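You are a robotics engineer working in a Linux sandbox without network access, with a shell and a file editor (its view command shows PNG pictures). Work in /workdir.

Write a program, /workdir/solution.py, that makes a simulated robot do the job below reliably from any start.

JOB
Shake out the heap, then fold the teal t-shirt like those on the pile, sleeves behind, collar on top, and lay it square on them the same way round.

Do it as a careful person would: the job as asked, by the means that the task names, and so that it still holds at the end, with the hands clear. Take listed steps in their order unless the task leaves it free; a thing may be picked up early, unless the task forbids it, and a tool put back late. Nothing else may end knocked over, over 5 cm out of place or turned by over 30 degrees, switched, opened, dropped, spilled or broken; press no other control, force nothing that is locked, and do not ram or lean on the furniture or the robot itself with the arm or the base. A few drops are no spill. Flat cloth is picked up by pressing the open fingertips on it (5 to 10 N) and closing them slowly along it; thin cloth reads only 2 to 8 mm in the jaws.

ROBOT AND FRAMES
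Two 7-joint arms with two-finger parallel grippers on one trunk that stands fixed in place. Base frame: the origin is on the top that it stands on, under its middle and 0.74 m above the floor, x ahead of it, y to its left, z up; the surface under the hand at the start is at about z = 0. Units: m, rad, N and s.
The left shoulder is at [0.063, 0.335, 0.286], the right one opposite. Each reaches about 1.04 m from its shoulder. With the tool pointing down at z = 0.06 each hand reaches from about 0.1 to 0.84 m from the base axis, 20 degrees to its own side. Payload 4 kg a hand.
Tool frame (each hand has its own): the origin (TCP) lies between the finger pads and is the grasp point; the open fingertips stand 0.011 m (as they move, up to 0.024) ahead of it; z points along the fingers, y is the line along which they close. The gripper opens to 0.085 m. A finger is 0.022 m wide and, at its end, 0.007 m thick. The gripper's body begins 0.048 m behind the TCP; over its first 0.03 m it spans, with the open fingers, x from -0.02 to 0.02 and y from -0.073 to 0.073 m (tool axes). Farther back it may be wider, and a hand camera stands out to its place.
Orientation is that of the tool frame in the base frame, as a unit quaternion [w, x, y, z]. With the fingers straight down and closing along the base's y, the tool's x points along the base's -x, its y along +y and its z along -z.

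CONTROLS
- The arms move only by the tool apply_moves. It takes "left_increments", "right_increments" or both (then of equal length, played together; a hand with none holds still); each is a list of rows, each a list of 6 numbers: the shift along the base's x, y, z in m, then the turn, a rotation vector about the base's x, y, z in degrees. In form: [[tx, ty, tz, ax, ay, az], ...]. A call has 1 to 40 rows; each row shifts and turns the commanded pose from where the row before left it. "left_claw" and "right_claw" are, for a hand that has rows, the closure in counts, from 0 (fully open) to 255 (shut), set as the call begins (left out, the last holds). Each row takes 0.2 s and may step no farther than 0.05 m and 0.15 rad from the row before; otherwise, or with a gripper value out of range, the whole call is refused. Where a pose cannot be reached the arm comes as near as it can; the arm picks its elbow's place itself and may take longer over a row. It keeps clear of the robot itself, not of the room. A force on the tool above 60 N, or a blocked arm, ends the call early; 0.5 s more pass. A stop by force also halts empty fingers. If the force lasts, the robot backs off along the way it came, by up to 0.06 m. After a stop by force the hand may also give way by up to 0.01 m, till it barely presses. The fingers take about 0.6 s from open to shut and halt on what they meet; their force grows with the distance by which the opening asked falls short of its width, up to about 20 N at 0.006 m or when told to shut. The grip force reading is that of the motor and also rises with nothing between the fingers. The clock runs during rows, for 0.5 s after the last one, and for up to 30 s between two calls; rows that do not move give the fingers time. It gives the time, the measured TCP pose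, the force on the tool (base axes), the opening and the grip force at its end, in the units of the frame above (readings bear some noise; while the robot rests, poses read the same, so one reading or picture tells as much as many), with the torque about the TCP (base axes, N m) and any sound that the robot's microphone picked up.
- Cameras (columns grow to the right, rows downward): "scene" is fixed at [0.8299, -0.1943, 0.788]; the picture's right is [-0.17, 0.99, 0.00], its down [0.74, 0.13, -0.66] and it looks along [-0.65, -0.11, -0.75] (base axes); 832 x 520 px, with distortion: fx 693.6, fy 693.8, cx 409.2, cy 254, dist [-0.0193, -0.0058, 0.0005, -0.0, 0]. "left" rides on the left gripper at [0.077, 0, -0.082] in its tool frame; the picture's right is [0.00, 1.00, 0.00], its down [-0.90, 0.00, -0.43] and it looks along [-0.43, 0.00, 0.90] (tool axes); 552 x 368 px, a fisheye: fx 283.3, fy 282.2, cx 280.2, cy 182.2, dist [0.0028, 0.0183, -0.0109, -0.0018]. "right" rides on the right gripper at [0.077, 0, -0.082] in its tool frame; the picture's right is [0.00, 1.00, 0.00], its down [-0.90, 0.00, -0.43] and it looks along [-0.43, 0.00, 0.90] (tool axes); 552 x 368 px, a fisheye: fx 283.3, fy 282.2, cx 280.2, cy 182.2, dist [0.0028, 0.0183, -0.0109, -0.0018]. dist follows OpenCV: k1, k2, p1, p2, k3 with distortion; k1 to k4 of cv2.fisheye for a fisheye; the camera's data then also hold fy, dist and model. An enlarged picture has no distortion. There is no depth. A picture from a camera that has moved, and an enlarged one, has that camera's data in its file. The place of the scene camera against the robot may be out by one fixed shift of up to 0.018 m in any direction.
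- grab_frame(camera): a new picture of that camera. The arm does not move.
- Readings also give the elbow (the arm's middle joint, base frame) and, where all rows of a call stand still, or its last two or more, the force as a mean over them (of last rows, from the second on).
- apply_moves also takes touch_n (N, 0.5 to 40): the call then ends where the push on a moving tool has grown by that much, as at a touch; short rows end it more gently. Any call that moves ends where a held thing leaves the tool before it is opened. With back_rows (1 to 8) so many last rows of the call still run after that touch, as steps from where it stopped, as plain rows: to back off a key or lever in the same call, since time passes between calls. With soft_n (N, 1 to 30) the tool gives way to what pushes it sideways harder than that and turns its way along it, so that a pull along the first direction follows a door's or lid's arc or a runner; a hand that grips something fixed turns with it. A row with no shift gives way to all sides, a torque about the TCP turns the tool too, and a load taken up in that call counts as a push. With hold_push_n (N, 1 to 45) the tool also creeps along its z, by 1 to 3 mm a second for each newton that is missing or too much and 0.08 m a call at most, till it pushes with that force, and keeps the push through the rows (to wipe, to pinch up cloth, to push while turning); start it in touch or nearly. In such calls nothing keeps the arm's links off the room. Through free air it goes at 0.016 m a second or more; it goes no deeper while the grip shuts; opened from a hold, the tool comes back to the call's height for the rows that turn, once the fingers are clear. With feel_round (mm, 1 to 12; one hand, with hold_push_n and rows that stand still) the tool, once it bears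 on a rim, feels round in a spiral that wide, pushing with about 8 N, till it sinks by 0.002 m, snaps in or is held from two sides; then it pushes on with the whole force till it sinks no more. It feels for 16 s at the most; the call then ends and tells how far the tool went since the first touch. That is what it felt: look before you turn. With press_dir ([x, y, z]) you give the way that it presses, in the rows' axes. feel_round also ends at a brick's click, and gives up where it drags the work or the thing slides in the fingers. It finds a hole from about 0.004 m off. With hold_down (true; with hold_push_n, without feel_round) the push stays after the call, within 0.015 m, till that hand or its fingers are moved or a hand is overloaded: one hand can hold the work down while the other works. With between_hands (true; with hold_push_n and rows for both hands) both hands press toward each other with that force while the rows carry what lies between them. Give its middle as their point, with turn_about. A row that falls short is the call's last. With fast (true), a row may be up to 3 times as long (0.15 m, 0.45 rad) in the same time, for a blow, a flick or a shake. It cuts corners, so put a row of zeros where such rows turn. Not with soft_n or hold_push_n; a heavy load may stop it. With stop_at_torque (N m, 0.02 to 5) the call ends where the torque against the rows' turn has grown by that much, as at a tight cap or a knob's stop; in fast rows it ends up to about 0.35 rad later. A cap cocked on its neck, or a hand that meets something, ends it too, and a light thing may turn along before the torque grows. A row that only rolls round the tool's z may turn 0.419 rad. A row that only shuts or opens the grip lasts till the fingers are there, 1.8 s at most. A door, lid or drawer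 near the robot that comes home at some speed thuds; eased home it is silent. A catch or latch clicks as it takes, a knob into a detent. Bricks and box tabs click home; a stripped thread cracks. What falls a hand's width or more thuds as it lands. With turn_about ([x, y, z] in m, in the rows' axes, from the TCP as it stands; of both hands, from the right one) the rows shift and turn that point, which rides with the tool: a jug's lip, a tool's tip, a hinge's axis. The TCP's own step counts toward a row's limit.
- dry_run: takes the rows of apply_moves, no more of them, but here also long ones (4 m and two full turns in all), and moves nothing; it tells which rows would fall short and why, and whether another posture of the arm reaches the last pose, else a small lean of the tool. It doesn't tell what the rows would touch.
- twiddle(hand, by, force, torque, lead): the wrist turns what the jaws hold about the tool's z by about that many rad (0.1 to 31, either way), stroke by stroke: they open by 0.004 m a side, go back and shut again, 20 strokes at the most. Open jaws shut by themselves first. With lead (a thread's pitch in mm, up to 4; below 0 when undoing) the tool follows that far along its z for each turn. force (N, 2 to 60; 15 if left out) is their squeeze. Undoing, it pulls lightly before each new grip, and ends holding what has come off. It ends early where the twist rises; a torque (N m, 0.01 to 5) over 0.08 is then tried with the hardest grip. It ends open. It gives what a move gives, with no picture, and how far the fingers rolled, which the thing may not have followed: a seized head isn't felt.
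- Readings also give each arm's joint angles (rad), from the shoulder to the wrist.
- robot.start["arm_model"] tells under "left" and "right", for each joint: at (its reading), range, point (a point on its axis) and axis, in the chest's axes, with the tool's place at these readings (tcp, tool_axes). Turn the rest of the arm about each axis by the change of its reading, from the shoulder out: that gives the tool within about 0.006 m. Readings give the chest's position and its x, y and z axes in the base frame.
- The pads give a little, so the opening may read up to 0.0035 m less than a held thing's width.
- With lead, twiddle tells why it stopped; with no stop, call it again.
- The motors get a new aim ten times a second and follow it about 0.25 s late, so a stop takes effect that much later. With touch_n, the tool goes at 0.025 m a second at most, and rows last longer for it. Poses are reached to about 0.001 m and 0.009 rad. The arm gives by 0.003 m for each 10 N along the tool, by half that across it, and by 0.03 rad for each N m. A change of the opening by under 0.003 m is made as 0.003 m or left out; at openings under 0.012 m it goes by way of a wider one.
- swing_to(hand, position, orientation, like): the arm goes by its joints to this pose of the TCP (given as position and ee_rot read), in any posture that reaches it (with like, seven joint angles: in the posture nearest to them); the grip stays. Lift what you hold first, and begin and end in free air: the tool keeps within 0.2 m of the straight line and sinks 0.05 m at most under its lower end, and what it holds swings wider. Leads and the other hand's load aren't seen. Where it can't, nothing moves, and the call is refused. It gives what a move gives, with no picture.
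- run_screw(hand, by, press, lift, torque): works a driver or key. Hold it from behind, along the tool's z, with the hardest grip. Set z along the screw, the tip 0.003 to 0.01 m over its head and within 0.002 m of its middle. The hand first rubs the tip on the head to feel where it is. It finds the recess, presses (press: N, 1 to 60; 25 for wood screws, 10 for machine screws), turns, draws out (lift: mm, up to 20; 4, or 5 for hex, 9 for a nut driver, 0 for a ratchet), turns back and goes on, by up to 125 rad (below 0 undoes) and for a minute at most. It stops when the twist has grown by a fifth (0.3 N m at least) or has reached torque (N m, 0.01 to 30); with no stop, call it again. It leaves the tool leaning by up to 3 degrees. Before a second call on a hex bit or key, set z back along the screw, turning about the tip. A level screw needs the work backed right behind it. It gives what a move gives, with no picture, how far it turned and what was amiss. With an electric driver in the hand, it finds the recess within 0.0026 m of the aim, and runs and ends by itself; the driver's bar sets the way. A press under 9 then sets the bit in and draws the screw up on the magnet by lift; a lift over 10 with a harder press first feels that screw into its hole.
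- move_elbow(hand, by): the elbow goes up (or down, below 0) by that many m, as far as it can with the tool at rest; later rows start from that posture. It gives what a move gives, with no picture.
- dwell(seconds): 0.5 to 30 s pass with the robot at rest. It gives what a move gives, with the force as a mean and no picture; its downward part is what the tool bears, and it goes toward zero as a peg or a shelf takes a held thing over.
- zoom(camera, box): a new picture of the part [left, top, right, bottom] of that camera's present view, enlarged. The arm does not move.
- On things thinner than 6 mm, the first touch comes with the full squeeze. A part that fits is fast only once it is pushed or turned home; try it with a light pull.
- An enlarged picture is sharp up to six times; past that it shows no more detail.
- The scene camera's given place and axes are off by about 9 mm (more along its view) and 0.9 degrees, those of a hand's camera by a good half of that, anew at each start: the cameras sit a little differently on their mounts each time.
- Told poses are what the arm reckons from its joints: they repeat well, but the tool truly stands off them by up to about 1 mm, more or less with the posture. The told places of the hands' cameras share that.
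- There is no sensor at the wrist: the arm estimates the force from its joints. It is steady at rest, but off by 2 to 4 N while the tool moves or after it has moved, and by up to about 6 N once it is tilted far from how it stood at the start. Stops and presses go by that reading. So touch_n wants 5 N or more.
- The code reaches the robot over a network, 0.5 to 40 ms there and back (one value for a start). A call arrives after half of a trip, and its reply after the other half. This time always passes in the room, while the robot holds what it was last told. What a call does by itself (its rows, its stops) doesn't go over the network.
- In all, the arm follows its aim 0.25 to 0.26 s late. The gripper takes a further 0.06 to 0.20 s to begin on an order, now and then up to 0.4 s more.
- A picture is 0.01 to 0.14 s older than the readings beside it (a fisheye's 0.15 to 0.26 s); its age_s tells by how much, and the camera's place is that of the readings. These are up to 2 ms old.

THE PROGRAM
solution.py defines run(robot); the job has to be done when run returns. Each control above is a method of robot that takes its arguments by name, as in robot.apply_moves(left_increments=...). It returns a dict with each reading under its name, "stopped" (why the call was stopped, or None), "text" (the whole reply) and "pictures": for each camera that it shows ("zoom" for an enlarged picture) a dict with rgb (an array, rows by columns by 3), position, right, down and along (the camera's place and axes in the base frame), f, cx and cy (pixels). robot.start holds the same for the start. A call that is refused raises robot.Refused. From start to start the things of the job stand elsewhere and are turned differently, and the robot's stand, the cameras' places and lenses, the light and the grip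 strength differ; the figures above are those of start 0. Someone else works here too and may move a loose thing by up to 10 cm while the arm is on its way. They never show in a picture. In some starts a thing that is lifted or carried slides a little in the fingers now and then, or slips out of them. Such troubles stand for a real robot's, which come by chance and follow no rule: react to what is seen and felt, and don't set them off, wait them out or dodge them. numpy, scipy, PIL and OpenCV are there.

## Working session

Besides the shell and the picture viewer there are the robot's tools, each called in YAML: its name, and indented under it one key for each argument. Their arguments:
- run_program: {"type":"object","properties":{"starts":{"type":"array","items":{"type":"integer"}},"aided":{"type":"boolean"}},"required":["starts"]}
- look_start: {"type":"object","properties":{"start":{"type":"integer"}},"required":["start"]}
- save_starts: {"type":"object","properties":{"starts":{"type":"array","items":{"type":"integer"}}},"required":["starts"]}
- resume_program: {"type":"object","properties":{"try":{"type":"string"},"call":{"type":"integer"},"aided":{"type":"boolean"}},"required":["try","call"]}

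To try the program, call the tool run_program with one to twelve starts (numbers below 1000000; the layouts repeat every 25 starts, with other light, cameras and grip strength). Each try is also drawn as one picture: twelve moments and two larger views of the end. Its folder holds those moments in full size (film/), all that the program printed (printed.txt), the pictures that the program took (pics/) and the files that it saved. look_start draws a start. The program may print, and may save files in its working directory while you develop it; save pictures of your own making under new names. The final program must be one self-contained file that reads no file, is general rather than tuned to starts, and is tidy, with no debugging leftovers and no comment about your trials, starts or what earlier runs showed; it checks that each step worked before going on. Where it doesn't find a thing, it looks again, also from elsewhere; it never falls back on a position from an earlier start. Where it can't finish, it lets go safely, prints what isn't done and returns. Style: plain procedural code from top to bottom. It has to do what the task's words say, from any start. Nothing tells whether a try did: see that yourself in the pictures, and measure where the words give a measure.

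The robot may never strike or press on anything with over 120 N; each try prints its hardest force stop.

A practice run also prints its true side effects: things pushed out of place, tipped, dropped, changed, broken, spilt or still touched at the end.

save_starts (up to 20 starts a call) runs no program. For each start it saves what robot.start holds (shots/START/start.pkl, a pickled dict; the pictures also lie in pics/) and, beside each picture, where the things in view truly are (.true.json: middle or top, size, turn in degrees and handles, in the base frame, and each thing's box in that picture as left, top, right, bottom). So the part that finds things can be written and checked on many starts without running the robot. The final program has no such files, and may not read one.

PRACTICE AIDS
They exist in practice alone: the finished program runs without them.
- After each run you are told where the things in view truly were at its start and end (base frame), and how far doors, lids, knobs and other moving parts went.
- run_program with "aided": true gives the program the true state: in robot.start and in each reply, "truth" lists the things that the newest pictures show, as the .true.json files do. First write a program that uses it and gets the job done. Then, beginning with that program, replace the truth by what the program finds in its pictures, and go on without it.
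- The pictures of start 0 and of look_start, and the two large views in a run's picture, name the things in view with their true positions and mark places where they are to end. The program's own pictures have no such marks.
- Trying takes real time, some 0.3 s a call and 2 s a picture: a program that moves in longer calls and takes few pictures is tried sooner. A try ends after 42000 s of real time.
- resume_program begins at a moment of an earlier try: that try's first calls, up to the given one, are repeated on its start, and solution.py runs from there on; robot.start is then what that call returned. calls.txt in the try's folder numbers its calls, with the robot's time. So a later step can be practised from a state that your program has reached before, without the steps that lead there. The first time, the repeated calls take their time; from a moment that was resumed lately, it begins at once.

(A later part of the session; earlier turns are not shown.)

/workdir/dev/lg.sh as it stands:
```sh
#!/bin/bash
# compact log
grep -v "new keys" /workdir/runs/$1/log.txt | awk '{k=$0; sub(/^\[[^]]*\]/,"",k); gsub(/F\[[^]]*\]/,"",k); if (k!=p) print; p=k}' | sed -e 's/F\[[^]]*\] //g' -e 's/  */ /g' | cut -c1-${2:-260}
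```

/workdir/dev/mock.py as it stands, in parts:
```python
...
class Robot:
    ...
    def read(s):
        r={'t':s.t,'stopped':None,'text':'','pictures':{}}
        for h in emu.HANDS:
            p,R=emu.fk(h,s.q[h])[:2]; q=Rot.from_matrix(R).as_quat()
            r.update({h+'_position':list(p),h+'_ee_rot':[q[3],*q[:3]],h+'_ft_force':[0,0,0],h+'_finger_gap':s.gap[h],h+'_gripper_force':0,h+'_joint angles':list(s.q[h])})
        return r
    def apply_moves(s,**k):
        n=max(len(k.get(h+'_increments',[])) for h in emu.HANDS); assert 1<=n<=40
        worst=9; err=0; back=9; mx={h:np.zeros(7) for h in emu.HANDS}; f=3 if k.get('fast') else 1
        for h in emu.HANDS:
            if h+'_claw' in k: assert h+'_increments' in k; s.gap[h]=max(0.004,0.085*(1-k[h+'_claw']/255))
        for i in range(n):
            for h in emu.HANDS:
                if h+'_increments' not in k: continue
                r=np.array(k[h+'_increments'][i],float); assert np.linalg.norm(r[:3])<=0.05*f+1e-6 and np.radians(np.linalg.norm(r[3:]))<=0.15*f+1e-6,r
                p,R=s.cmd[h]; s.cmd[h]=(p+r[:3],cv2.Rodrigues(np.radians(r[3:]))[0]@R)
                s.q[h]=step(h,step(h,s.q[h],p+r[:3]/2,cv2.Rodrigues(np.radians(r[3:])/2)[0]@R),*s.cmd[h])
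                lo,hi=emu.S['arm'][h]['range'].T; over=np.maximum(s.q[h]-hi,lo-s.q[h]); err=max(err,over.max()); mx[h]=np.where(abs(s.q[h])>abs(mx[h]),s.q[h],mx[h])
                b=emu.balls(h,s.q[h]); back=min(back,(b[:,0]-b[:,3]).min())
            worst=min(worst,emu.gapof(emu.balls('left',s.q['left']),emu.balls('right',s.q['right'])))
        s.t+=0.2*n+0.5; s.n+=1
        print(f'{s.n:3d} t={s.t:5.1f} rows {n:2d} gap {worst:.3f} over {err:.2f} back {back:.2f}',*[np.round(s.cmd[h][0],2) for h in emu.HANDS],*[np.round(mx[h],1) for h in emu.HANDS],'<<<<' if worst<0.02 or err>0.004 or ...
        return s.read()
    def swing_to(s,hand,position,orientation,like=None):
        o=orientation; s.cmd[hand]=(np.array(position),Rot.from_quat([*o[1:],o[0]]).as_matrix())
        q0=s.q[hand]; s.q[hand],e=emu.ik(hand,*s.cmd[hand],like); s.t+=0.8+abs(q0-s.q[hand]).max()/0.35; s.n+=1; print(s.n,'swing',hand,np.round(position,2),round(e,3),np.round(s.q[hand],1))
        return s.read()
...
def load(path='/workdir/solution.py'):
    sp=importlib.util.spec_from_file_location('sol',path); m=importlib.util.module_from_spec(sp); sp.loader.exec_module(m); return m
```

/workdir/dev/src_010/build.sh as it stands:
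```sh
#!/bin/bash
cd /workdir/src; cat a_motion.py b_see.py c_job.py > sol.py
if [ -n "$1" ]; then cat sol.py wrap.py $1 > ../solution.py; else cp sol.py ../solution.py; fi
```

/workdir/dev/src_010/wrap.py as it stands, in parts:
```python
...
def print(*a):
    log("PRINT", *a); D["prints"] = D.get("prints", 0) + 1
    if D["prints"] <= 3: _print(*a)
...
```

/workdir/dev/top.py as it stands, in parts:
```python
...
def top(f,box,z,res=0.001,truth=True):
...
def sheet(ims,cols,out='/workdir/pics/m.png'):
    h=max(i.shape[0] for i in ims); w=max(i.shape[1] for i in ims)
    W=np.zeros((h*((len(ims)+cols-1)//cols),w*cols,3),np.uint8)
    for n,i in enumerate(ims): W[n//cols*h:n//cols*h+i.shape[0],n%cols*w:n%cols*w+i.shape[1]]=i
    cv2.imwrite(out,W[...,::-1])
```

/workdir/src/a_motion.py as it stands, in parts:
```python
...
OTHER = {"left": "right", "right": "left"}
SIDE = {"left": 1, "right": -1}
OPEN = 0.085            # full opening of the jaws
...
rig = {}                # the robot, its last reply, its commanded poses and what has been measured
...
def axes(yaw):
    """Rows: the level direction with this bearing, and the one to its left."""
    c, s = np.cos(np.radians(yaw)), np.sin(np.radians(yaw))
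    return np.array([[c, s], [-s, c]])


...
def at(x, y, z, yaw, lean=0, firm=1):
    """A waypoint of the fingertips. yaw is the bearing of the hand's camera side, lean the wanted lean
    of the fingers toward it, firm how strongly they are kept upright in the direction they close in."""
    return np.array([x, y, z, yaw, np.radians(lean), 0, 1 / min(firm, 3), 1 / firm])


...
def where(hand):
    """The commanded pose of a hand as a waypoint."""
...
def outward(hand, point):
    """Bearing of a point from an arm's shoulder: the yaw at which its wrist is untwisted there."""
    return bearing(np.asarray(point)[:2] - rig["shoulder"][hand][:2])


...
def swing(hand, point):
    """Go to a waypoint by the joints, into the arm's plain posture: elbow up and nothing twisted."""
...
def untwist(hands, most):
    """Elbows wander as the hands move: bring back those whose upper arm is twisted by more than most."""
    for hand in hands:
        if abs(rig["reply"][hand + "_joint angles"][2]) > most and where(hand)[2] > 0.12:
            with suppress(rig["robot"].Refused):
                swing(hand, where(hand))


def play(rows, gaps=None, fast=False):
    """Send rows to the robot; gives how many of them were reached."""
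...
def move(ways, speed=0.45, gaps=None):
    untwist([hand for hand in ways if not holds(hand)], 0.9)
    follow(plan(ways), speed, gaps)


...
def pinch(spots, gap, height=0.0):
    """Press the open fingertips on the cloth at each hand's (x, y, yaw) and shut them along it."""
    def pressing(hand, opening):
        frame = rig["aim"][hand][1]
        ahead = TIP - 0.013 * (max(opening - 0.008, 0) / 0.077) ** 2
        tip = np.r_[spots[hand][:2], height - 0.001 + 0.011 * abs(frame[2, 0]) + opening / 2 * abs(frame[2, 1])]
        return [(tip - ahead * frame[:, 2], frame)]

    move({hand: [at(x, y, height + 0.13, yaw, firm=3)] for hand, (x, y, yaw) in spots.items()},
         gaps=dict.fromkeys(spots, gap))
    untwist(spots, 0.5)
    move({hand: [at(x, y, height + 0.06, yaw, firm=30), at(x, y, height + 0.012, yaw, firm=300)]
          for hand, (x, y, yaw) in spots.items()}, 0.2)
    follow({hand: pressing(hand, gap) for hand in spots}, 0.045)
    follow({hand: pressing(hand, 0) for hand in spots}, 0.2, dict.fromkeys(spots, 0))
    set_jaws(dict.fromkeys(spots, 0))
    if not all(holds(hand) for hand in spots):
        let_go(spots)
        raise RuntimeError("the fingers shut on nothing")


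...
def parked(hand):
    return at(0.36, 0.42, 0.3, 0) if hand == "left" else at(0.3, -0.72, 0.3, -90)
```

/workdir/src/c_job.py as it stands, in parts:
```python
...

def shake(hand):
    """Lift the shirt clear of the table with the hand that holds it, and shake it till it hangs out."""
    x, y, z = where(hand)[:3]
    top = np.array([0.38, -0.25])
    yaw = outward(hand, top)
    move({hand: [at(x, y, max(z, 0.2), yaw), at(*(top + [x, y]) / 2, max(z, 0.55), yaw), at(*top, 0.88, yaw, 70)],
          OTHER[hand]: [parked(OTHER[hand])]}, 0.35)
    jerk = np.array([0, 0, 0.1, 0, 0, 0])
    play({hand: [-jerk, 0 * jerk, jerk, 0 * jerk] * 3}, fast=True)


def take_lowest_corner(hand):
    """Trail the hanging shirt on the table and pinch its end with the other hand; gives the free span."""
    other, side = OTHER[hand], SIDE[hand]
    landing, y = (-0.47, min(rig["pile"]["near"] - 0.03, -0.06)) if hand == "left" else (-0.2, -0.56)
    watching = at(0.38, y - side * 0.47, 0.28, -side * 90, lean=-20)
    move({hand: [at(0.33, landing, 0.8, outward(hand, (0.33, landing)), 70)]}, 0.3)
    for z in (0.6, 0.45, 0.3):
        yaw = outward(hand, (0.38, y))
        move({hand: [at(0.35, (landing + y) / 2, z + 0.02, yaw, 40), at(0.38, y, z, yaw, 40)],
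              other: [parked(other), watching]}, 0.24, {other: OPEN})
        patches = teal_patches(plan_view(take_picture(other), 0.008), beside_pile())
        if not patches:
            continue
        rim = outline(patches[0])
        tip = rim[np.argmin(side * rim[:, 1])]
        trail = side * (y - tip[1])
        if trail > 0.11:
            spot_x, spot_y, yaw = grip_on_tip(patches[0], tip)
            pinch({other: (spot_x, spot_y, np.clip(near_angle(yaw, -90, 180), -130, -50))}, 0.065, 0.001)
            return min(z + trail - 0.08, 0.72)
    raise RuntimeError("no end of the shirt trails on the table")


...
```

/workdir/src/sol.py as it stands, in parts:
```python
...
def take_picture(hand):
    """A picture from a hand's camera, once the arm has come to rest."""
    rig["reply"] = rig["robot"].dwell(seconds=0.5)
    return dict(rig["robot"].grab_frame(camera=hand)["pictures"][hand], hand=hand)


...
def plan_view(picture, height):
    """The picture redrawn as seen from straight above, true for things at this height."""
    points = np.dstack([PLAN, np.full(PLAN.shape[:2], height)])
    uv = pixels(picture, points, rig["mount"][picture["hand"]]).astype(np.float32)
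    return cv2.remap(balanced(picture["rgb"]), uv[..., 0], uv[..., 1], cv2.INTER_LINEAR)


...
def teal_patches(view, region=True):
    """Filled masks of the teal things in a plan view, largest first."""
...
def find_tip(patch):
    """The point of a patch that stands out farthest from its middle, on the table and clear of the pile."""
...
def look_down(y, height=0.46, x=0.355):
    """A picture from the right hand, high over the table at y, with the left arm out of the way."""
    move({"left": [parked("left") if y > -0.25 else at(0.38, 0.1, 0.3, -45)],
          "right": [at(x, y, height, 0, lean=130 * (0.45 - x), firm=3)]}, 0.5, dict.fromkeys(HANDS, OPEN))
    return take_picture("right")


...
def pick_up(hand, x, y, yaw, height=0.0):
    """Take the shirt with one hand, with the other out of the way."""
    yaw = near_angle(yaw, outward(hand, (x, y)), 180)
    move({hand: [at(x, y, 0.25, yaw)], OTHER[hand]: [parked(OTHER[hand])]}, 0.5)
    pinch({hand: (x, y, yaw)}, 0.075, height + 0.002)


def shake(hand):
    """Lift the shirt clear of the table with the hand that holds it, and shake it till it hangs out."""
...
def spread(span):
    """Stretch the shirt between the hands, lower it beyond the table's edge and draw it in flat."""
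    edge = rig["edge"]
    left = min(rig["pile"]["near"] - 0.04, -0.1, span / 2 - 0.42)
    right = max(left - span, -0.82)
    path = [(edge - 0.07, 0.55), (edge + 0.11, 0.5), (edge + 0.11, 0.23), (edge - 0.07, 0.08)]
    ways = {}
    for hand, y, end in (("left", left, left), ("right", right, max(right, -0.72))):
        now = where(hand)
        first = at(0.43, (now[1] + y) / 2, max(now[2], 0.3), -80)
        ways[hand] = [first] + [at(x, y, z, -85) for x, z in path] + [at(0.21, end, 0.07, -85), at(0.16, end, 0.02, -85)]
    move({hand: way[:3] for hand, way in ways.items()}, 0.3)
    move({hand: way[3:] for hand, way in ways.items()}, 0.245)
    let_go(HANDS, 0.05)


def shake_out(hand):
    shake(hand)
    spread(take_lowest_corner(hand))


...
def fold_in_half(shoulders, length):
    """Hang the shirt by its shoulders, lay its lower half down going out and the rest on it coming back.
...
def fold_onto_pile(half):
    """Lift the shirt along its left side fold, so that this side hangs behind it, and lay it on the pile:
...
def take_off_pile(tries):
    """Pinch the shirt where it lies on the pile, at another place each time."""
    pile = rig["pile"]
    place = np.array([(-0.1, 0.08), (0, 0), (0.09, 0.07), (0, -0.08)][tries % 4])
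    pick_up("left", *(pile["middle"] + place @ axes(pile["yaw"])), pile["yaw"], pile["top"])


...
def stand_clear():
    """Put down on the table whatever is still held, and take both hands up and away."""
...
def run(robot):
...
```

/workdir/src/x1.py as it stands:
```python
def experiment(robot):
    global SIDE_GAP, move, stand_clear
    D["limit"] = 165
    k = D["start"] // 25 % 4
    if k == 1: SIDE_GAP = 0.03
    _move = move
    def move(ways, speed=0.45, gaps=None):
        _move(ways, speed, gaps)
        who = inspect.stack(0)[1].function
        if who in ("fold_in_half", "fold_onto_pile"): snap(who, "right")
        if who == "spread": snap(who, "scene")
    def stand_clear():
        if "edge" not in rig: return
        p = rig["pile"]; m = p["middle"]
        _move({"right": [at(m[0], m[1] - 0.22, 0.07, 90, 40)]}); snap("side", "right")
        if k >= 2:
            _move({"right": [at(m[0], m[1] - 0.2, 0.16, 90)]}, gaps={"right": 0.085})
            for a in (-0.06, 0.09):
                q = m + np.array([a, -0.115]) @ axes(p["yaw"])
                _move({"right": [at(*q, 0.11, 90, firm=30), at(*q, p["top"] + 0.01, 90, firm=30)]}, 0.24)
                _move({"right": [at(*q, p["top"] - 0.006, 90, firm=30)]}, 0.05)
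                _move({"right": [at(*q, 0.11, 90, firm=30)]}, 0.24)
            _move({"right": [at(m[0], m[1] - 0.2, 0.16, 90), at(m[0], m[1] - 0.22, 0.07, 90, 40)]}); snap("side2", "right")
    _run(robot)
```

```bash
cd /workdir; dev/lg.sh 013_start107 230 | grep -v find_pile | sed -n '36,80p'; grep -h find_shoulders runs/013*/log.txt;  python3 - <<'EOF'
import sys,glob; sys.path.insert(0,'dev')
from top import *
ims=[]
for d in sorted(glob.glob('runs/013_*')):
    fs=sorted(glob.glob(d+'/p*_next_step.pkl'))
    sp=sorted(glob.glob(d+'/p*scene_spread.pkl'))
    f=[x for x in fs if x>sp[0]]
    if f: ims.append(top(f[0],(0.05,0.65,-0.85,0.05),0.004,0.002))
sheet(ims,3)
EOF
```

```text
[237s t=60.8 c32] shake<shake_out | l [ 0.369 -0.229 0.883] g4.8/38 q[ 1. 0.3 -0.1 0.5 0. 0.9 -0. ] | r [ 0.3 -0.72 0.325] g85.3/0 q[-0.7 0.4 0.5 1.4 -0.2 1.4 -0.4]
[261s t=62.5 c33] take_lowest_corner<shake_out | l [ 0.323 -0.448 0.799] g4.8/39 q[ 1.2 0.6 -0.1 0.5 0.1 0.5 -0. ] | r [ 0.3 -0.72 0.325] g85.3/0 q[-0.7 0.4 0.5 1.4 -0.2 1.4 -0.4]
[312s t=66.0 c34] take_lowest_corner<shake_out | l [ 0.369 -0.047 0.618] g4.8/39 q[ 1. -0. 0.2 1.2 0. 1.2 0. ] | r [ 0.38 -0.535 0.303] g85.3/0 q[-0.4 0.3 0.4 1.6 -0.3 1.5 -0.7]
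[326s t=67.0 c35] dwell take_lowest_corner<shake_out | l [ 0.369 -0.048 0.618] g4.8/38 q[ 1. -0. 0.2 1.2 0. 1.2 0. ] | r [ 0.38 -0.535 0.303] g85.3/0 q[-0.4 0.3 0.4 1.6 -0.3 1.5 -0.7]
 p008_right_shake_out call 36 ([[0.395, -0.214, 0.012], [0.349, -0.055, 0.122], [0.373, -0.045, 0.591], [0.34, -0.104, 0.004]], [0.406, 0.013, 0.341], 0.08, 0.639)
 -> grip_on_tip [0.4017, -0.1919, 80]
[367s t=69.9 c37] pinch<take_lowest_corner | l [ 0.369 -0.047 0.618] g4.8/39 q[ 1. -0. 0.2 1.2 0. 1.2 0. ] | r [ 0.402 -0.193 0.156] g65.3/0 q[ 0.5 0.3 0.1 2. -0.1 0.8 -2. ]
[395s t=71.8 c38] pinch<take_lowest_corner | l [ 0.369 -0.048 0.618] g4.8/39 q[ 1. -0. 0.2 1.2 0. 1.2 0. ] | r [ 0.402 -0.192 0.038] g65.3/0 q[ 0.5 0.6 0.1 2.1 -0.2 0.4 -2. ]
[412s t=72.9 c39] pinch<take_lowest_corner | l [ 0.369 -0.047 0.618] g4.8/38 q[ 1. -0. 0.2 1.2 0. 1.2 0. ] | r [ 0.402 -0.192 0.019] g65.3/1 q[ 0.4 0.6 0.1 2.1 -0.2 0.4 -2. ]
[433s t=74.2 c40] pinch<take_lowest_corner | l [ 0.369 -0.048 0.618] g4.8/38 q[ 1. -0. 0.2 1.2 0. 1.2 0. ] | r [ 0.403 -0.193 0.025] g22.4/1 q[ 0.5 0.6 0.1 2.1 -0.2 0.4 -2. ]
[454s t=75.4 c41] set_jaws<pinch | l [ 0.369 -0.048 0.618] g4.8/38 q[ 1. -0. 0.2 1.2 0. 1.2 0. ] | r [ 0.402 -0.192 0.025] g4.8/39 q[ 0.5 0.6 0.1 2.1 -0.2 0.4 -2. ]
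 -> take_lowest_corner 0.6754
[543s t=80.4 c42] spread<shake_out | l [ 0.675 -0.091 0.519] g4.8/38 q[ 0.7 0.7 0.3 0.5 -0.3 1.3 1. ] | r [ 0.675 -0.766 0.518] g4.8/39 q[-0.5 0.7 0.4 0.5 -0.3 1.3 -0.8]
 p009_scene_spread call 43 ([[0.675, -0.785, 0.526], [0.725, -0.505, 0.18], [0.689, -0.08, 0.498], [0.637, -0.521, 0.041]], [0.671, -0.198, 0.233], 0.17, 0.533)
[635s t=85.6 c44] spread<shake_out | l [ 0.161 -0.1 0.044] g4.8/38 q[ 1.5 0.7 0.3 1.9 -0.3 0.6 0.4] | r [ 0.161 -0.72 0.044] g4.8/38 q[-1.2 0.6 0.2 2. -0.3 0.5 0.1]
 p010_scene_spread call 45 ([[0.164, -0.741, 0.041], [0.494, -0.5, 0.016], [0.163, -0.081, 0.024], [0.599, -0.524, -0.042]], [0.449, -0.192, 0.002], 0.47, 0.058)
[653s t=86.9 c46] set_jaws<let_go | l [ 0.161 -0.099 0.044] g50.3/0 q[ 1.5 0.7 0.3 1.9 -0.3 0.6 0.4] | r [ 0.161 -0.72 0.044] g50.3/0 q[-1.2 0.6 0.2 2. -0.3 0.5 0.1]
[664s t=88.8 c47] let_go<spread | l [ 0.161 -0.1 0.174] g50.3/0 q[ 1.6 0.5 0.3 1.7 -0.2 1. 0.3] | r [ 0.16 -0.72 0.174] g50.3/0 q[-1.1 0.4 0.3 1.9 -0.2 0.9 -0. ]
[666s t=91.5 c48] look_down<next_step | l [0.38 0.1 0.324] g85.3/0 q[ 1.1 0.2 0.7 1.6 -0.1 1.4 0.3] | r [ 0.43 -0.39 0.483] g85.3/0 q[-0.3 0.2 -0.2 1.1 0. 1.8 0.1]
[667s t=92.6 c49] dwell look_down<next_step | l [0.38 0.1 0.324] g85.3/0 q[ 1.1 0.2 0.7 1.6 -0.1 1.4 0.3] | r [ 0.43 -0.39 0.483] g85.3/0 q[-0.3 0.2 -0.2 1.1 0. 1.8 0.1]
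 p011_right_next_step call 50 ([[0.144, -0.752, 0.008], [0.494, -0.5, 0.015], [0.16, -0.073, 0.005], [0.593, -0.524, -0.045]], [0.451, -0.192, 0.002], 0.48, 0.045)
 -> find_half_fold None
 -> find_shoulders None
 -> find_tip [0.134, -0.73]
 -> grip_on_tip [0.1508, -0.723, 70]
[669s t=95.4 c51] pick_up<next_step | l [0.361 0.42 0.324] g85.3/0 q[ 0.7 -0. 1. 1.8 0. 1.3 0.3] | r [ 0.152 -0.722 0.274] g85.3/0 q[-1.1 0.3 0.4 1.7 -0.1 1.2 -0.5]
[670s t=97.1 c52] pinch<pick_up | l [0.361 0.42 0.324] g85.3/0 q[ 0.7 -0. 1. 1.8 0. 1.3 0.3] | r [ 0.152 -0.724 0.156] g75.1/0 q[-1.1 0.4 0.3 1.9 -0.2 0.9 -0.4]
[671s t=98.4 c53] pinch<pick_up | l [0.361 0.42 0.324] g85.3/0 q[ 0.7 -0. 1. 1.8 0. 1.3 0.3] | r [ 0.151 -0.724 0.037] g75.1/0 q[-1.2 0.6 0.3 2. -0.3 0.5 -0.3]
[672s t=99.5 c54] pinch<pick_up | l [0.361 0.42 0.324] g85.3/0 q[ 0.7 -0. 1. 1.8 0. 1.3 0.3] | r [ 0.151 -0.724 0.015] g75.1/0 q[-1.2 0.7 0.2 2. -0.3 0.5 -0.3]
[684s t=100.7 c55] pinch<pick_up | l [0.361 0.42 0.324] g85.3/0 q[ 0.7 -0. 1. 1.8 0. 1.3 0.3] | r [ 0.151 -0.723 0.025] g4.4/39 q[-1.2 0.7 0.2 2. -0.3 0.5 -0.3]
[692s t=101.4 c56] set_jaws<pinch | l [0.361 0.42 0.324] g85.3/0 q[ 0.7 -0. 1. 1.8 0. 1.3 0.3] | r [ 0.151 -0.723 0.025] g4.4/39 q[-1.2 0.7 0.2 2. -0.3 0.5 -0.3]
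[750s t=105.8 c57] swing_to swing<untwist | l [0.36 0.419 0.325] g85.3/0 q[ 1. -0. 1.3 1.8 0. 1.3 0.3] | r [ 0.151 -0.723 0.025] g4.4/39 q[-1.2 0.7 0.2 2. -0.3 0.5 -0.3]
PRINT A step failed: the arms have no room for a move
[814s t=110.8 c58] swing_to swing<untwist | l [0.361 0.419 0.324] g85.3/0 q[ 1. -0. 1.3 1.8 0. 1.3 0.3] | r [ 0.151 -0.723 0.025] g4.4/39 q[-1.2 0.7 0.2 2. -0.3 0.5 -0.3]
PRINT A step failed: the arms have no room for a move
[877s t=115.6 c59] swing_to swing<untwist | l [0.36 0.419 0.324] g85.3/0 q[ 0.9 -0. 1.2 1.8 0. 1.3 0.3] | r [ 0.151 -0.723 0.025] g4.4/39 q[-1.2 0.7 0.2 2. -0.3 0.5 -0.3]
PRINT A step failed: the arms have no room for a move
[936s t=120.3 c60] swing_to swing<untwist | l [0.361 0.42 0.324] g85.3/0 q[ 0.9 -0. 1.2 1.8 0. 1.3 0.3] | r [ 0.151 -0.723 0.025] g4.4/38 q[-1.2 0.7 0.2 2. -0.3 0.5 -0.3]
PRINT A step failed: the arms have no room for a move
[994s t=125.1 c61] swing_to swing<untwist | l [0.36 0.42 0.325] g85.3/0 q[ 0.9 -0. 1.2 1.8 0. 1.3 0.3] | r [ 0.151 -0.723 0.025] g4.4/39 q[-1.2 0.7 0.2 2. -0.3 0.5 -0.3]
PRINT A step failed: the arms have no room for a move
[1057s t=129.7 c62] swing_to swing<untwist | l [0.36 0.42 0.324] g85.3/0 q[ 1. -0. 1.3 1.8 0. 1.3 0.3] | r [ 0.151 -0.723 0.025] g4.4/39 q[-1.2 0.7 0.2 2. -0.3 0.5 -0.3]
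PRINT A step failed: the arms have no room for a move
[1127s t=133.1 c63] stand_clear<run | l [0.36 0.42 0.324] g85.3/0 q[ 1. -0. 1.3 1.8 0. 1.3 0.3] | r [ 0.371 -0.099 0.091] g4.1/38 q[-0.4 0.7 -0.9 2.1 0.4 0.4 0.8]
 p012_right_side call 64 ([[0.373, -0.074, 0.088], [0.545, -0.263, 0.007], [0.133, -0.063, 0.006], [0.628, -0.307, -0.039]], [0.438, -0.107, 0.002], 0.26, 0.114)
  -> find_shoulders None
  -> find_shoulders None
  -> find_shoulders None
  -> find_shoulders None
  -> find_shoulders None
  -> find_shoulders None
  -> find_shoulders None
  -> find_shoulders None
```

View /workdir/pics/m.png

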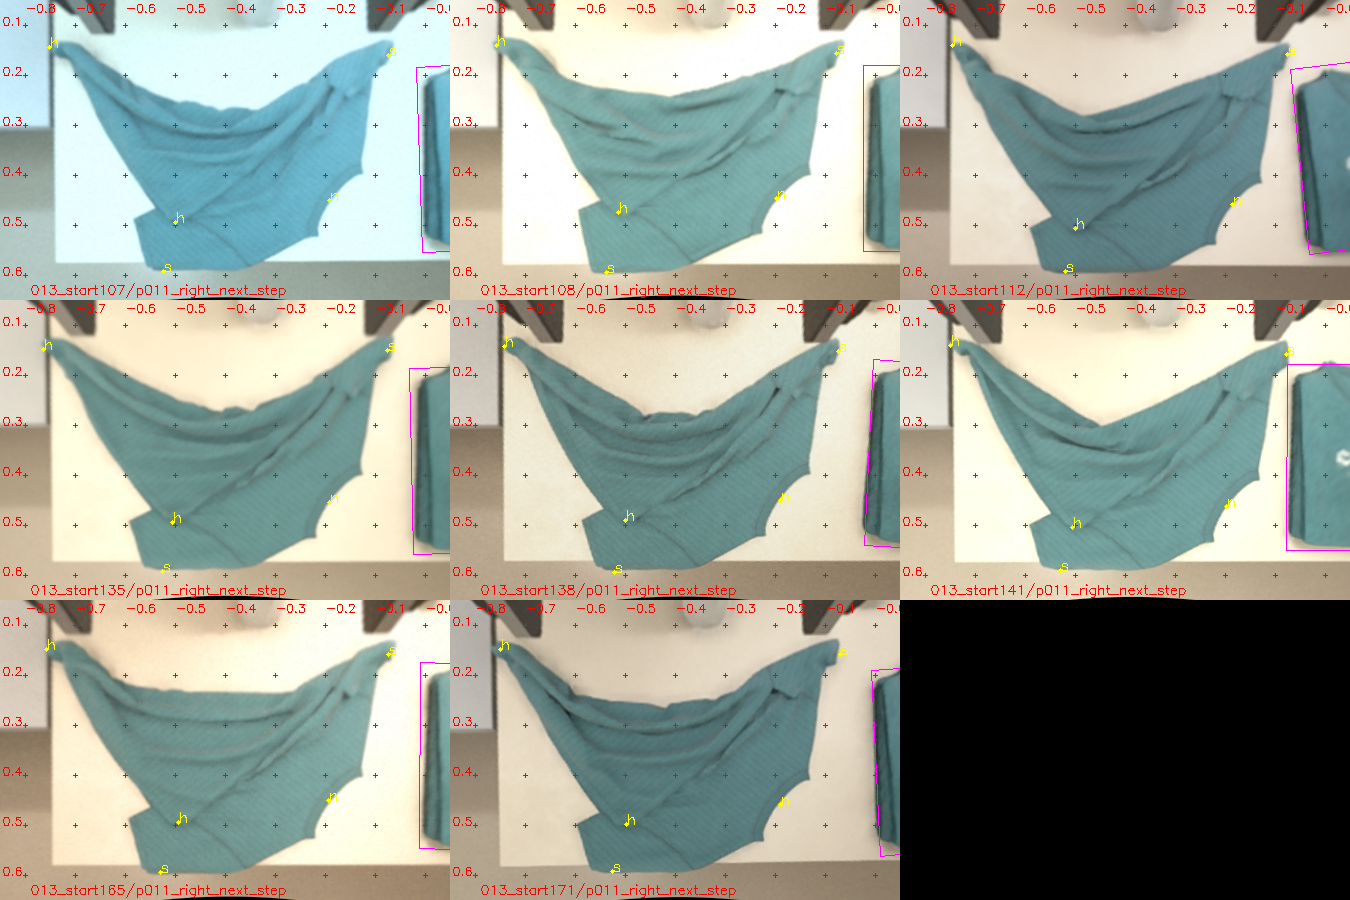

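```bash
cd /workdir; grep -h swing_to runs/013_start{107,171,141}/log.txt | sed -e 's/F\[[^]]*\] //g' -e 's/  */ /g' | cut -c1-200 | awk '!/c5[89]|c6/' ; python3 - <<'EOF'
import sys,glob; sys.path.insert(0,'dev')
from top import *
ims=[top(f,(-0.25,0.45,-1.35,-0.55),0.0,0.002) for f in ['runs/010_start107/p003_right_measure_pile.pkl','runs/010_start135/p011_right_next_step.pkl','runs/010_start141/p011_right_next_step.pkl']]
ims+= [pickle.load(open(f,'rb'))[0]['rgb'][100:450,:400] for f in ['runs/013_start135/p010_scene_spread.pkl','runs/013_start141/p010_scene_spread.pkl','runs/013_start171/p010_scene_spread.pkl']]
sheet(ims,3)
EOF
```

```text
[4s t=6.9 c1] swing_to swing<survey | l [0.36 0.42 0.324] g85.3/0 q[-0.5 0. -0.2 1.8 0. 1.3 0.3] | r [ 0.416 -0.488 0.301] g85.3/0 q[ 0.2 0.2 0.8 1.7 -0.2 1.3 -2.5]
[7s t=13.9 c2] swing_to swing<survey | l [0.36 0.42 0.324] g85.3/0 q[-0.5 0. -0.2 1.8 0. 1.3 0.3] | r [ 0.4 -0.201 0.424] g85.3/0 q[ 0.4 0.1 0.1 1.4 -0. 1.7 -0.4]
[18s t=29.2 c14] swing_to swing<untwist | l [0.36 0.42 0.324] g85.3/0 q[-0.5 0. -0.2 1.8 0. 1.3 0.3] | r [ 0.295 -0.012 0.219] g85.3/0 q[ 0.5 0. -0.4 2.4 -0.7 0.2 0.9]
[30s t=45.4 c26] swing_to swing<untwist | l [ 0.249 -0.233 0.156] g75.1/0 q[ 1.3 0.8 0. 1.1 -0. 1.2 -0.4] | r [ 0.3 -0.719 0.324] g85.3/0 q[-0.6 0.3 0.5 1.4 -0.2 1.4 -0.4]
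[750s t=105.8 c57] swing_to swing<untwist | l [0.36 0.419 0.325] g85.3/0 q[ 1. -0. 1.3 1.8 0. 1.3 0.3] | r [ 0.151 -0.723 0.025] g4.4/39 q[-1.2 0.7 0.2 2. -0.3 0.5 -0.3]
[4s t=6.8 c1] swing_to swing<survey | l [0.359 0.42 0.324] g85.3/0 q[-0.4 0. -0.2 1.8 0. 1.3 0.3] | r [ 0.377 -0.392 0.324] g85.3/0 q[ 1.8 -0.7 1.2 1.8 0.7 1.7 2.4]
[8s t=15.6 c2] swing_to swing<survey | l [0.359 0.42 0.324] g85.3/0 q[-0.4 0. -0.2 1.8 0. 1.3 0.3] | r [ 0.4 -0.2 0.424] g85.3/0 q[ 0.4 0.1 0. 1.3 0. 1.7 -0.4]
[19s t=31.4 c14] swing_to swing<untwist | l [0.359 0.42 0.324] g85.3/0 q[-0.4 0. -0.2 1.8 0. 1.3 0.3] | r [ 0.3 -0.008 0.219] g85.3/0 q[ 0.6 0. -0.2 2.4 -0.7 0.2 0.9]
[31s t=47.7 c26] swing_to swing<untwist | l [ 0.249 -0.234 0.156] g75.2/0 q[ 1.3 0.8 0. 1.1 -0. 1.2 -0.4] | r [ 0.301 -0.718 0.325] g85.3/0 q[-0.6 0.3 0.6 1.4 -0.2 1.4 -0.4]
[760s t=107.0 c57] swing_to swing<untwist | l [0.36 0.42 0.324] g85.3/0 q[ 0.9 -0. 1.2 1.8 0. 1.3 0.3] | r [ 0.147 -0.727 0.025] g4.1/38 q[-1.2 0.7 0.3 2. -0.4 0.5 -0.4]
[4s t=6.7 c1] swing_to swing<survey | l [0.36 0.42 0.324] g85.3/0 q[-0.5 0. -0.2 1.8 0. 1.3 0.3] | r [ 0.407 -0.633 0.314] g85.3/0 q[-0.5 0.4 0.3 1.4 -0.1 1.4 -2.3]
[7s t=13.1 c2] swing_to swing<survey | l [0.36 0.42 0.324] g85.3/0 q[-0.5 0. -0.2 1.8 0. 1.3 0.3] | r [ 0.4 -0.2 0.424] g85.3/0 q[ 0.3 0.1 -0.1 1.4 0. 1.7 -0.4]
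[29s t=43.5 c25] swing_to swing<untwist | l [ 0.251 -0.232 0.156] g75.2/0 q[ 1.2 0.8 0. 1.1 -0. 1.2 -0.4] | r [ 0.3 -0.719 0.324] g85.3/0 q[-0.6 0.3 0.6 1.4 -0.2 1.4 -0.4]
[729s t=101.0 c56] swing_to swing<untwist | l [0.361 0.42 0.323] g84.8/0 q[ 0.9 -0. 1.2 1.8 0. 1.3 0.3] | r [ 0.148 -0.719 0.026] g4.1/28 q[-1.2 0.7 0.3 2. -0.4 0.5 -0.4]
[799s t=105.7 c57] swing_to swing<untwist | l [0.36 0.42 0.324] g84.8/0 q[ 0.9 -0. 1.2 1.8 0. 1.3 0.3] | r [ 0.148 -0.719 0.026] g4.1/28 q[-1.2 0.7 0.3 2. -0.4 0.5 -0.4]
```

View /workdir/pics/m.png

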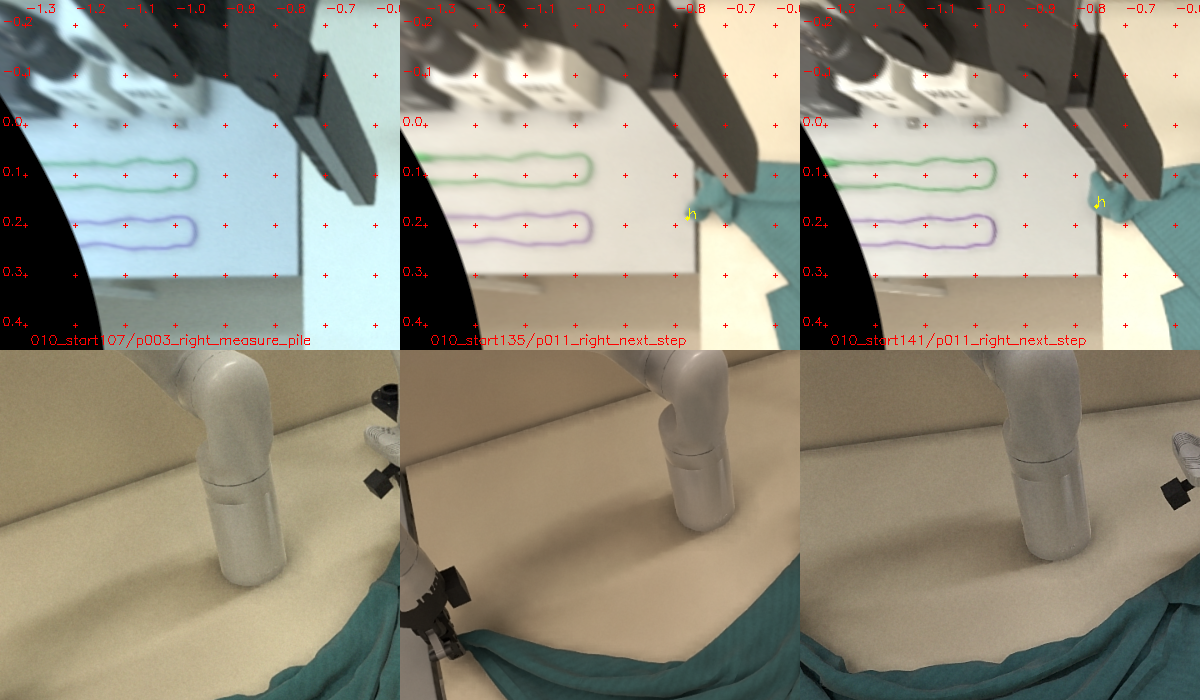

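```bash
cd /workdir/src; python3 - <<'EOF'
s=open('a_motion.py').read()
s=s.replace('at(0.36, 0.42, 0.3, 0) if','at(0.44, 0.44, 0.3, 0) if')
open('a_motion.py','w').write(s)
s=open('c_job.py').read()
s=s.replace('''    for hand, y, end in (("left", left, left), ("right", right, max(right, -0.72))):
''','''    for hand, y, end in (("left", left, (0.14, left)), ("right", right, (0.05 + max(right + 0.72, 0), max(right, -0.735)))):
''').replace("[at(0.21, end, 0.07, -85), at(0.16, end, 0.02, -85)]","[at(end[0] + 0.03, y, 0.06, -85), at(*end, 0.02, -85)]")
open('c_job.py','w').write(s)
s=open('../dev/mock.py').read()
s=s.replace("        print(f'{s.n:3d} t=","        s.bad=getattr(s,'bad',[])\n        if worst<0.01 or err>0.15 or back<-0.235: s.bad.append(([x.function for x in inspect.stack(0) if x.function not in ('apply_moves','play','follow','move')][:2],round(worst,3),round(err,2),round(back,2),*[np.round(mx[h],1) for h in emu.HANDS]))\n        if not getattr(s,'quiet',0): print(f'{s.n:3d} t=").replace("import sys,","import inspect, sys,").replace("s.n+=1; print(s.n,'swing'","s.n+=1\n        if not getattr(s,'quiet',0): print(s.n,'swing'")
open('../dev/mock.py','w').write(s)
EOF
./build.sh x1.py; cd ../dev; cat > fuzz.py <<'EOF'
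from mock import *
import traceback
np.set_printoptions(precision=2,suppress=True,linewidth=220,legacy='1.25')
m=load('/workdir/src/sol.py')
def fresh(rng):
    r=Robot(0); r.quiet=not os.environ.get('V')
    m.STEPS=0; sc=m.stand_clear; m.stand_clear=lambda:None; m.print=lambda *a:None; m.run(r); m.stand_clear=sc
    py=rng.uniform(0.06,0.145)
    m.rig.update(edge=0.576,pile=dict(middle=np.array([0.367,py]),yaw=rng.uniform(-3,6),length=.347,width=.27,top=.036,near=py-.14))
    m.swing('left',m.parked('left')); m.swing('right',m.at(0.43,-0.39,0.46,0))
    return r
def blob(c,rad=0.04): return (np.linalg.norm(m.PLAN-c,axis=-1)<rad).astype(np.uint8)
m.take_picture=lambda h:h; m.plan_view=lambda p,z:p
kind=sys.argv[1]
for seed in range(int(sys.argv[2]),int(sys.argv[3])):
    rng=np.random.default_rng(seed); r=fresh(rng); info=[]
    try:
        if kind=='shake':
            while True:
                tip=np.array([rng.uniform(0.03,0.55),rng.uniform(-0.75,-0.05)])
                if m.find_tip(blob(tip,0.005)) is not None: break
            hand='left' if tip[1]>-0.36 and rng.random()<0.8 else 'right'
            skip=[rng.integers(0,3)]
            def tp(v,reg):
                skip[0]-=1
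                if skip[0]>=0: return []
                c=m.where(hand)[:2]+[rng.uniform(-0.1,0.08),-m.SIDE[hand]*rng.uniform(0.09,0.24)]; info.append(c); return [blob(c)]
            m.teal_patches=tp; info+=[hand,tip,skip[0]]
            m.pick_up(hand,*tip,rng.uniform(0,180)); m.shake_out(hand); m.look_down(-0.39,x=0.43)
        if kind=='fold':
            while True:
                c=np.array([rng.uniform(0.2,0.5),rng.uniform(-0.6,-0.2)]); a=rng.uniform(-60,60); d=m.axes(a)[1]*0.205
                L,R=c+d,c-d
                if max(L[0],R[0])<0.55 and min(L[0],R[0])>0.13 and L[1]<-0.08 and R[1]>-0.73: break
            k=rng.choice([-1,1])*20; info+=[L,R]
            m.fold_in_half({'left':(*L,a-90+k),'right':(*R,a-90-k)},0.357); m.look_down(-0.39,x=0.43); m.look_down(m.rig['pile']['middle'][1],0.42)
            m.fold_onto_pile(dict(fold=np.array([rng.uniform(.535,.56),np.clip(m.rig['pile']['near']-0.33,-0.47,-0.39)+rng.uniform(-.02,.02)]),yaw=rng.uniform(-4,4),length=.357)); m.look_down(m.rig['pile']['middle'][1],0.42)
            m.take_off_pile(seed); m.shake('left'); m.stand_clear()
    except RuntimeError as e:
        print(seed,info,'FAIL',[f'{f.name}:{f.lineno}' for f in traceback.extract_tb(e.__traceback__)][1:-2])
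    if getattr(r,'bad',0): print(seed,info,len(r.bad),r.bad[0])
EOF
(python3 fuzz.py shake 0 20 > /tmp/f1 &  python3 fuzz.py fold 0 16 > /tmp/f2; wait); cat /tmp/f1 /tmp/f2 | sed -e 's/array//g' -e 's/  */ /g'
```

```text
1 ['right', ([ 0.19, -0.45]), 0] FAIL ['shake_out:644', 'shake:598']
2 ['right', ([ 0.45, -0.69]), 1, ([ 0.31, -0.46])] 2 (['take_lowest_corner', 'shake_out'], 0.458, 0, -0.31, ([0., 0., 0., 0., 0., 0., 0.]), ([-0.4, -0.8, -0.4, 1.7, -0.1, 1.2, 0.2]))
4 ['right', ([ 0.54, -0.69]), 1, ([ 0.42, -0.44])] 2 (['take_lowest_corner', 'shake_out'], 0.458, 0, -0.31, ([0., 0., 0., 0., 0., 0., 0.]), ([-0.3, -0.8, -0.4, 1.7, -0. , 1.2, 0.2]))
5 ['right', ([ 0.3 , -0.55]), 2, ([ 0.35, -0.46])] 6 (['take_lowest_corner', 'shake_out'], 0.434, 0, -0.27, ([0., 0., 0., 0., 0., 0., 0.]), ([-0.9, -0.9, -0.2, 1.7, -0.9, 1.3, 0.9]))
6 ['right', ([ 0.22, -0.49]), 1] FAIL ['shake_out:644', 'shake:598']
7 ['right', ([ 0.43, -0.59]), 0, ([ 0.28, -0.35])] 2 (['take_lowest_corner', 'shake_out'], 0.458, 0, -0.29, ([0., 0., 0., 0., 0., 0., 0.]), ([ 0.1, -0.8, -0.4, 1.7, 0.6, 1.2, -0.3]))
8 ['right', ([ 0.2, -0.2]), 0] FAIL ['shake_out:644', 'shake:598']
10 ['right', ([ 0.46, -0.65]), 2, ([ 0.4 , -0.34])] 2 (['take_lowest_corner', 'shake_out'], 0.458, 0, -0.3, ([0., 0., 0., 0., 0., 0., 0.]), ([-0.1, -0.8, -0.4, 1.7, 0.3, 1.2, -0.1]))
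11 ['right', ([ 0.34, -0.73]), 1, ([ 0.29, -0.45])] 2 (['take_lowest_corner', 'shake_out'], 0.458, 0, -0.31, ([0., 0., 0., 0., 0., 0., 0.]), ([-0.5, -0.9, -0.3, 1.7, -0.3, 1.2, 0.4]))
12 ['right', ([ 0.13, -0.62]), 1] FAIL ['shake_out:644', 'shake:598']
13 ['right', ([ 0.45, -0.57]), 0, ([ 0.39, -0.47])] 1 (['take_lowest_corner', 'shake_out'], 0.31, 0, -0.24, ([ 0.7, 0.4, -0.1, 1.6, -0.2, 1.4, -2.3]), ([ 0.6, -0.7, 0.5, 2.2, 1.7, 1.8, -1.6]))
15 ['right', ([ 0.21, -0.72]), 1] FAIL ['shake_out:644', 'shake:598']
16 ['right', ([ 0.08, -0.51]), 0] FAIL ['shake_out:644', 'shake:598']
17 ['right', ([ 0.32, -0.49]), 0, ([ 0.36, -0.38])] 2 (['take_lowest_corner', 'shake_out'], 0.458, 0, -0.29, ([0., 0., 0., 0., 0., 0., 0.]), ([-0.7, -0.9, -0.2, 1.7, -0.7, 1.3, 0.7]))
18 ['right', ([ 0.18, -0.69]), 2] FAIL ['shake_out:644', 'shake:598']
19 ['right', ([ 0.17, -0.71]), 1] FAIL ['shake_out:644', 'shake:598']
1 [([ 0.25, -0.3 ]), ([ 0.48, -0.64])] 1 (['look_down', '<module>'], 0.009, 0, 0.0, ([ 0.5, 0.4, 0.6, 1.7, -0.2, 1.4, 0.4]), ([ 0.8, 0.8, -0.9, 1.1, 0.6, 1.9, -1.5]))
2 [([ 0.26, -0.13]), ([ 0.31, -0.54])] 2 (['fold_onto_pile', '<module>'], -0.0, 0, 0.0, ([ 0.9, 0.7, 0.5, 1.7, -0.4, 1.6, -0.5]), ([ 0.8, 1. , -1.2, 1.7, 0.7, 1.3, -1.6]))
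4 [([ 0.44, -0.12]), ([ 0.18, -0.44])] 2 (['fold_onto_pile', '<module>'], -0.0, 0, 0.0, ([ 0.9, 0.7, 0.5, 1.8, -0.4, 1.5, -0.5]), ([ 1. , 1. , -0.7, 1.6, 0.4, 1.3, -1.4]))
5 [([ 0.52, -0.36]), ([ 0.19, -0.61])] FAIL ['fold_in_half:653', 'pinch:281']
6 [([ 0.14, -0.34]), ([ 0.49, -0.56])] FAIL ['fold_in_half:653', 'pinch:281']
7 [([ 0.52, -0.32]), ([ 0.35, -0.7 ])] FAIL ['fold_in_half:653', 'pinch:281']
11 [([ 0.54, -0.15]), ([ 0.43, -0.55])] 3 (['fold_onto_pile', '<module>'], 0.004, 0, 0.0, ([ 0.9, 0.8, 0.5, 1.7, -0.4, 1.7, -0.6]), ([ 0.8, 1. , -1. , 1.8, 0.6, 1.3, -1.6]))
15 [([ 0.31, -0.12]), ([ 0.18, -0.51])] 2 (['fold_onto_pile', '<module>'], 0.007, 0, 0.0, ([ 0.9, 0.7, 0.5, 1.8, -0.4, 1.6, -0.6]), ([ 1. , 1. , -0.6, 1.7, 0.4, 1.3, -1.4]))
```

```bash
cd /workdir/src; python3 - <<'EOF'
s=open('a_motion.py').read()
s=s.replace('untwist(spots, 0.5)','untwist(spots, 0.35)')
open('a_motion.py','w').write(s)
s=open('c_job.py').read()
a=s.index('def shake(hand)'); b=s.index('        patches = teal_patches(plan_view(take_picture(other)')
s=s[:a]+'''def shake(hand):
    """Lift the shirt clear of the table with the hand that holds it, and shake it till it hangs out."""
    x, y, z, yaw = where(hand)[:4]
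    top = (0.38, -0.25) if hand == "left" else (0.53, -0.18)
    halfway = max((x + top[0]) / 2, top[0] - 0.1), (y + top[1]) / 2
    move({hand: [at(x, y, max(z, 0.2), yaw), at(*halfway, max(z, 0.55), outward(hand, halfway)),
                 at(*top, 0.88, outward(hand, top), 70)], OTHER[hand]: [parked(OTHER[hand])]}, 0.35)
    jerk = np.array([0, 0, 0.1, 0, 0, 0])
    play({hand: [-jerk, 0 * jerk, jerk, 0 * jerk] * 3}, fast=True)


def take_lowest_corner(hand):
    """Trail the hanging shirt on the table and pinch its end with the other hand; gives the free span."""
    other, side = OTHER[hand], SIDE[hand]
    if hand == "left":
        landing, y, lean = (0.33, -0.47), min(rig["pile"]["near"] - 0.03, -0.06), 40
    else:
        landing, y, lean = (0.47, -0.18), -0.56, 15
    watching = at(0.38, y - side * 0.47, 0.28, -side * 90, lean=-20)
    move({hand: [at(*landing, 0.8, outward(hand, landing), lean + 35)]}, 0.3)
    for z in (0.6, 0.45, 0.3):
        yaw = outward(hand, (0.38, y))
        move({hand: [at(*np.add(landing, (0.38, y)) / 2, z + 0.02, yaw, lean), at(0.38, y, z, yaw, lean)],
              other: [parked(other), watching]}, 0.24, {other: OPEN})
'''+s[b:]
open('c_job.py','w').write(s)
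EOF
./build.sh x1.py; cd ../dev; (python3 fuzz.py shake 0 24 > /tmp/f1 &  python3 fuzz.py fold 0 16 > /tmp/f2; wait); cat /tmp/f1 /tmp/f2 | sed -e 's/array//g' -e 's/  */ /g'
```

```text
1 ['right', ([ 0.19, -0.45]), 0, ([ 0.38, -0.47])] 4 (['spread', 'shake_out'], 0.113, 0.6, 0.0, ([ 1.1, 1.3, -0.1, 0.6, -0.1, 1.7, 0.9]), ([-3.7, -0.8, -1.9, 0.7, -1.1, 2. , -0.6]))
4 ['right', ([ 0.54, -0.69]), 1, ([ 0.42, -0.44])] 4 (['spread', 'shake_out'], 0.052, 0.52, -0.0, ([ 1. , 1.3, -0.1, 0.5, -0.1, 1.6, 0.8]), ([-3.6, -0.7, -1.9, 1.3, -1. , 2. , -0.7]))
12 ['right', ([ 0.13, -0.62]), 1, ([ 0.4 , -0.45])] 4 (['spread', 'shake_out'], 0.047, 0.5, -0.0, ([ 1.1, 1.3, -0.1, 0.5, -0.1, 1.6, 0.8]), ([-3.6, -0.7, -1.9, 1.3, -1. , 2. , -0.7]))
15 ['right', ([ 0.21, -0.72]), 1, ([ 0.41, -0.42])] 4 (['spread', 'shake_out'], 0.06, 0.54, -0.0, ([ 1. , 1.3, 0.1, 0.5, -0.1, 1.6, 0.9]), ([-3.6, -0.7, -1.9, 1.3, -1. , 2. , -0.7]))
16 ['right', ([ 0.08, -0.51]), 0, ([ 0.44, -0.34])] 4 (['spread', 'shake_out'], 0.16, 0.7, 0.0, ([ 1. , 1.2, 0. , 0.7, -0.1, 1.7, 0.9]), ([-3.8, -0.8, -2. , 0.7, -1. , 2. , -0.6]))
18 ['right', ([ 0.18, -0.69]), 2, ([ 0.4 , -0.38])] 4 (['spread', 'shake_out'], 0.018, 0.41, -0.0, ([ 1.1, 1.3, 0. , 0.5, -0.1, 1.5, 0.8]), ([-3.5, -0.7, -2. , 1.8, -1. , 2. , -0.8]))
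20 ['right', ([ 0.24, -0.7 ]), 0, ([ 0.4, -0.4])] 4 (['spread', 'shake_out'], 0.136, 0.69, 0.0, ([ 1.1, 1.3, 0. , 0.6, -0.1, 1.7, 0.9]), ([-3.7, -0.8, -1.9, 0.7, -1.1, 2. , -0.6]))
23 ['right', ([ 0.1 , -0.67]), 0, ([ 0.32, -0.44])] 4 (['spread', 'shake_out'], 0.11, 0.65, 0.0, ([ 1.2, 1.3, 0. , 0.6, -0.1, 1.7, 0.9]), ([-3.7, -0.8, -2. , 0.7, -1. , 2. , -0.6]))
5 [([ 0.52, -0.36]), ([ 0.19, -0.61])] FAIL ['fold_in_half:656', 'pinch:281']
6 [([ 0.14, -0.34]), ([ 0.49, -0.56])] FAIL ['fold_in_half:656', 'pinch:281']
7 [([ 0.52, -0.32]), ([ 0.35, -0.7 ])] FAIL ['fold_in_half:656', 'pinch:281']
```

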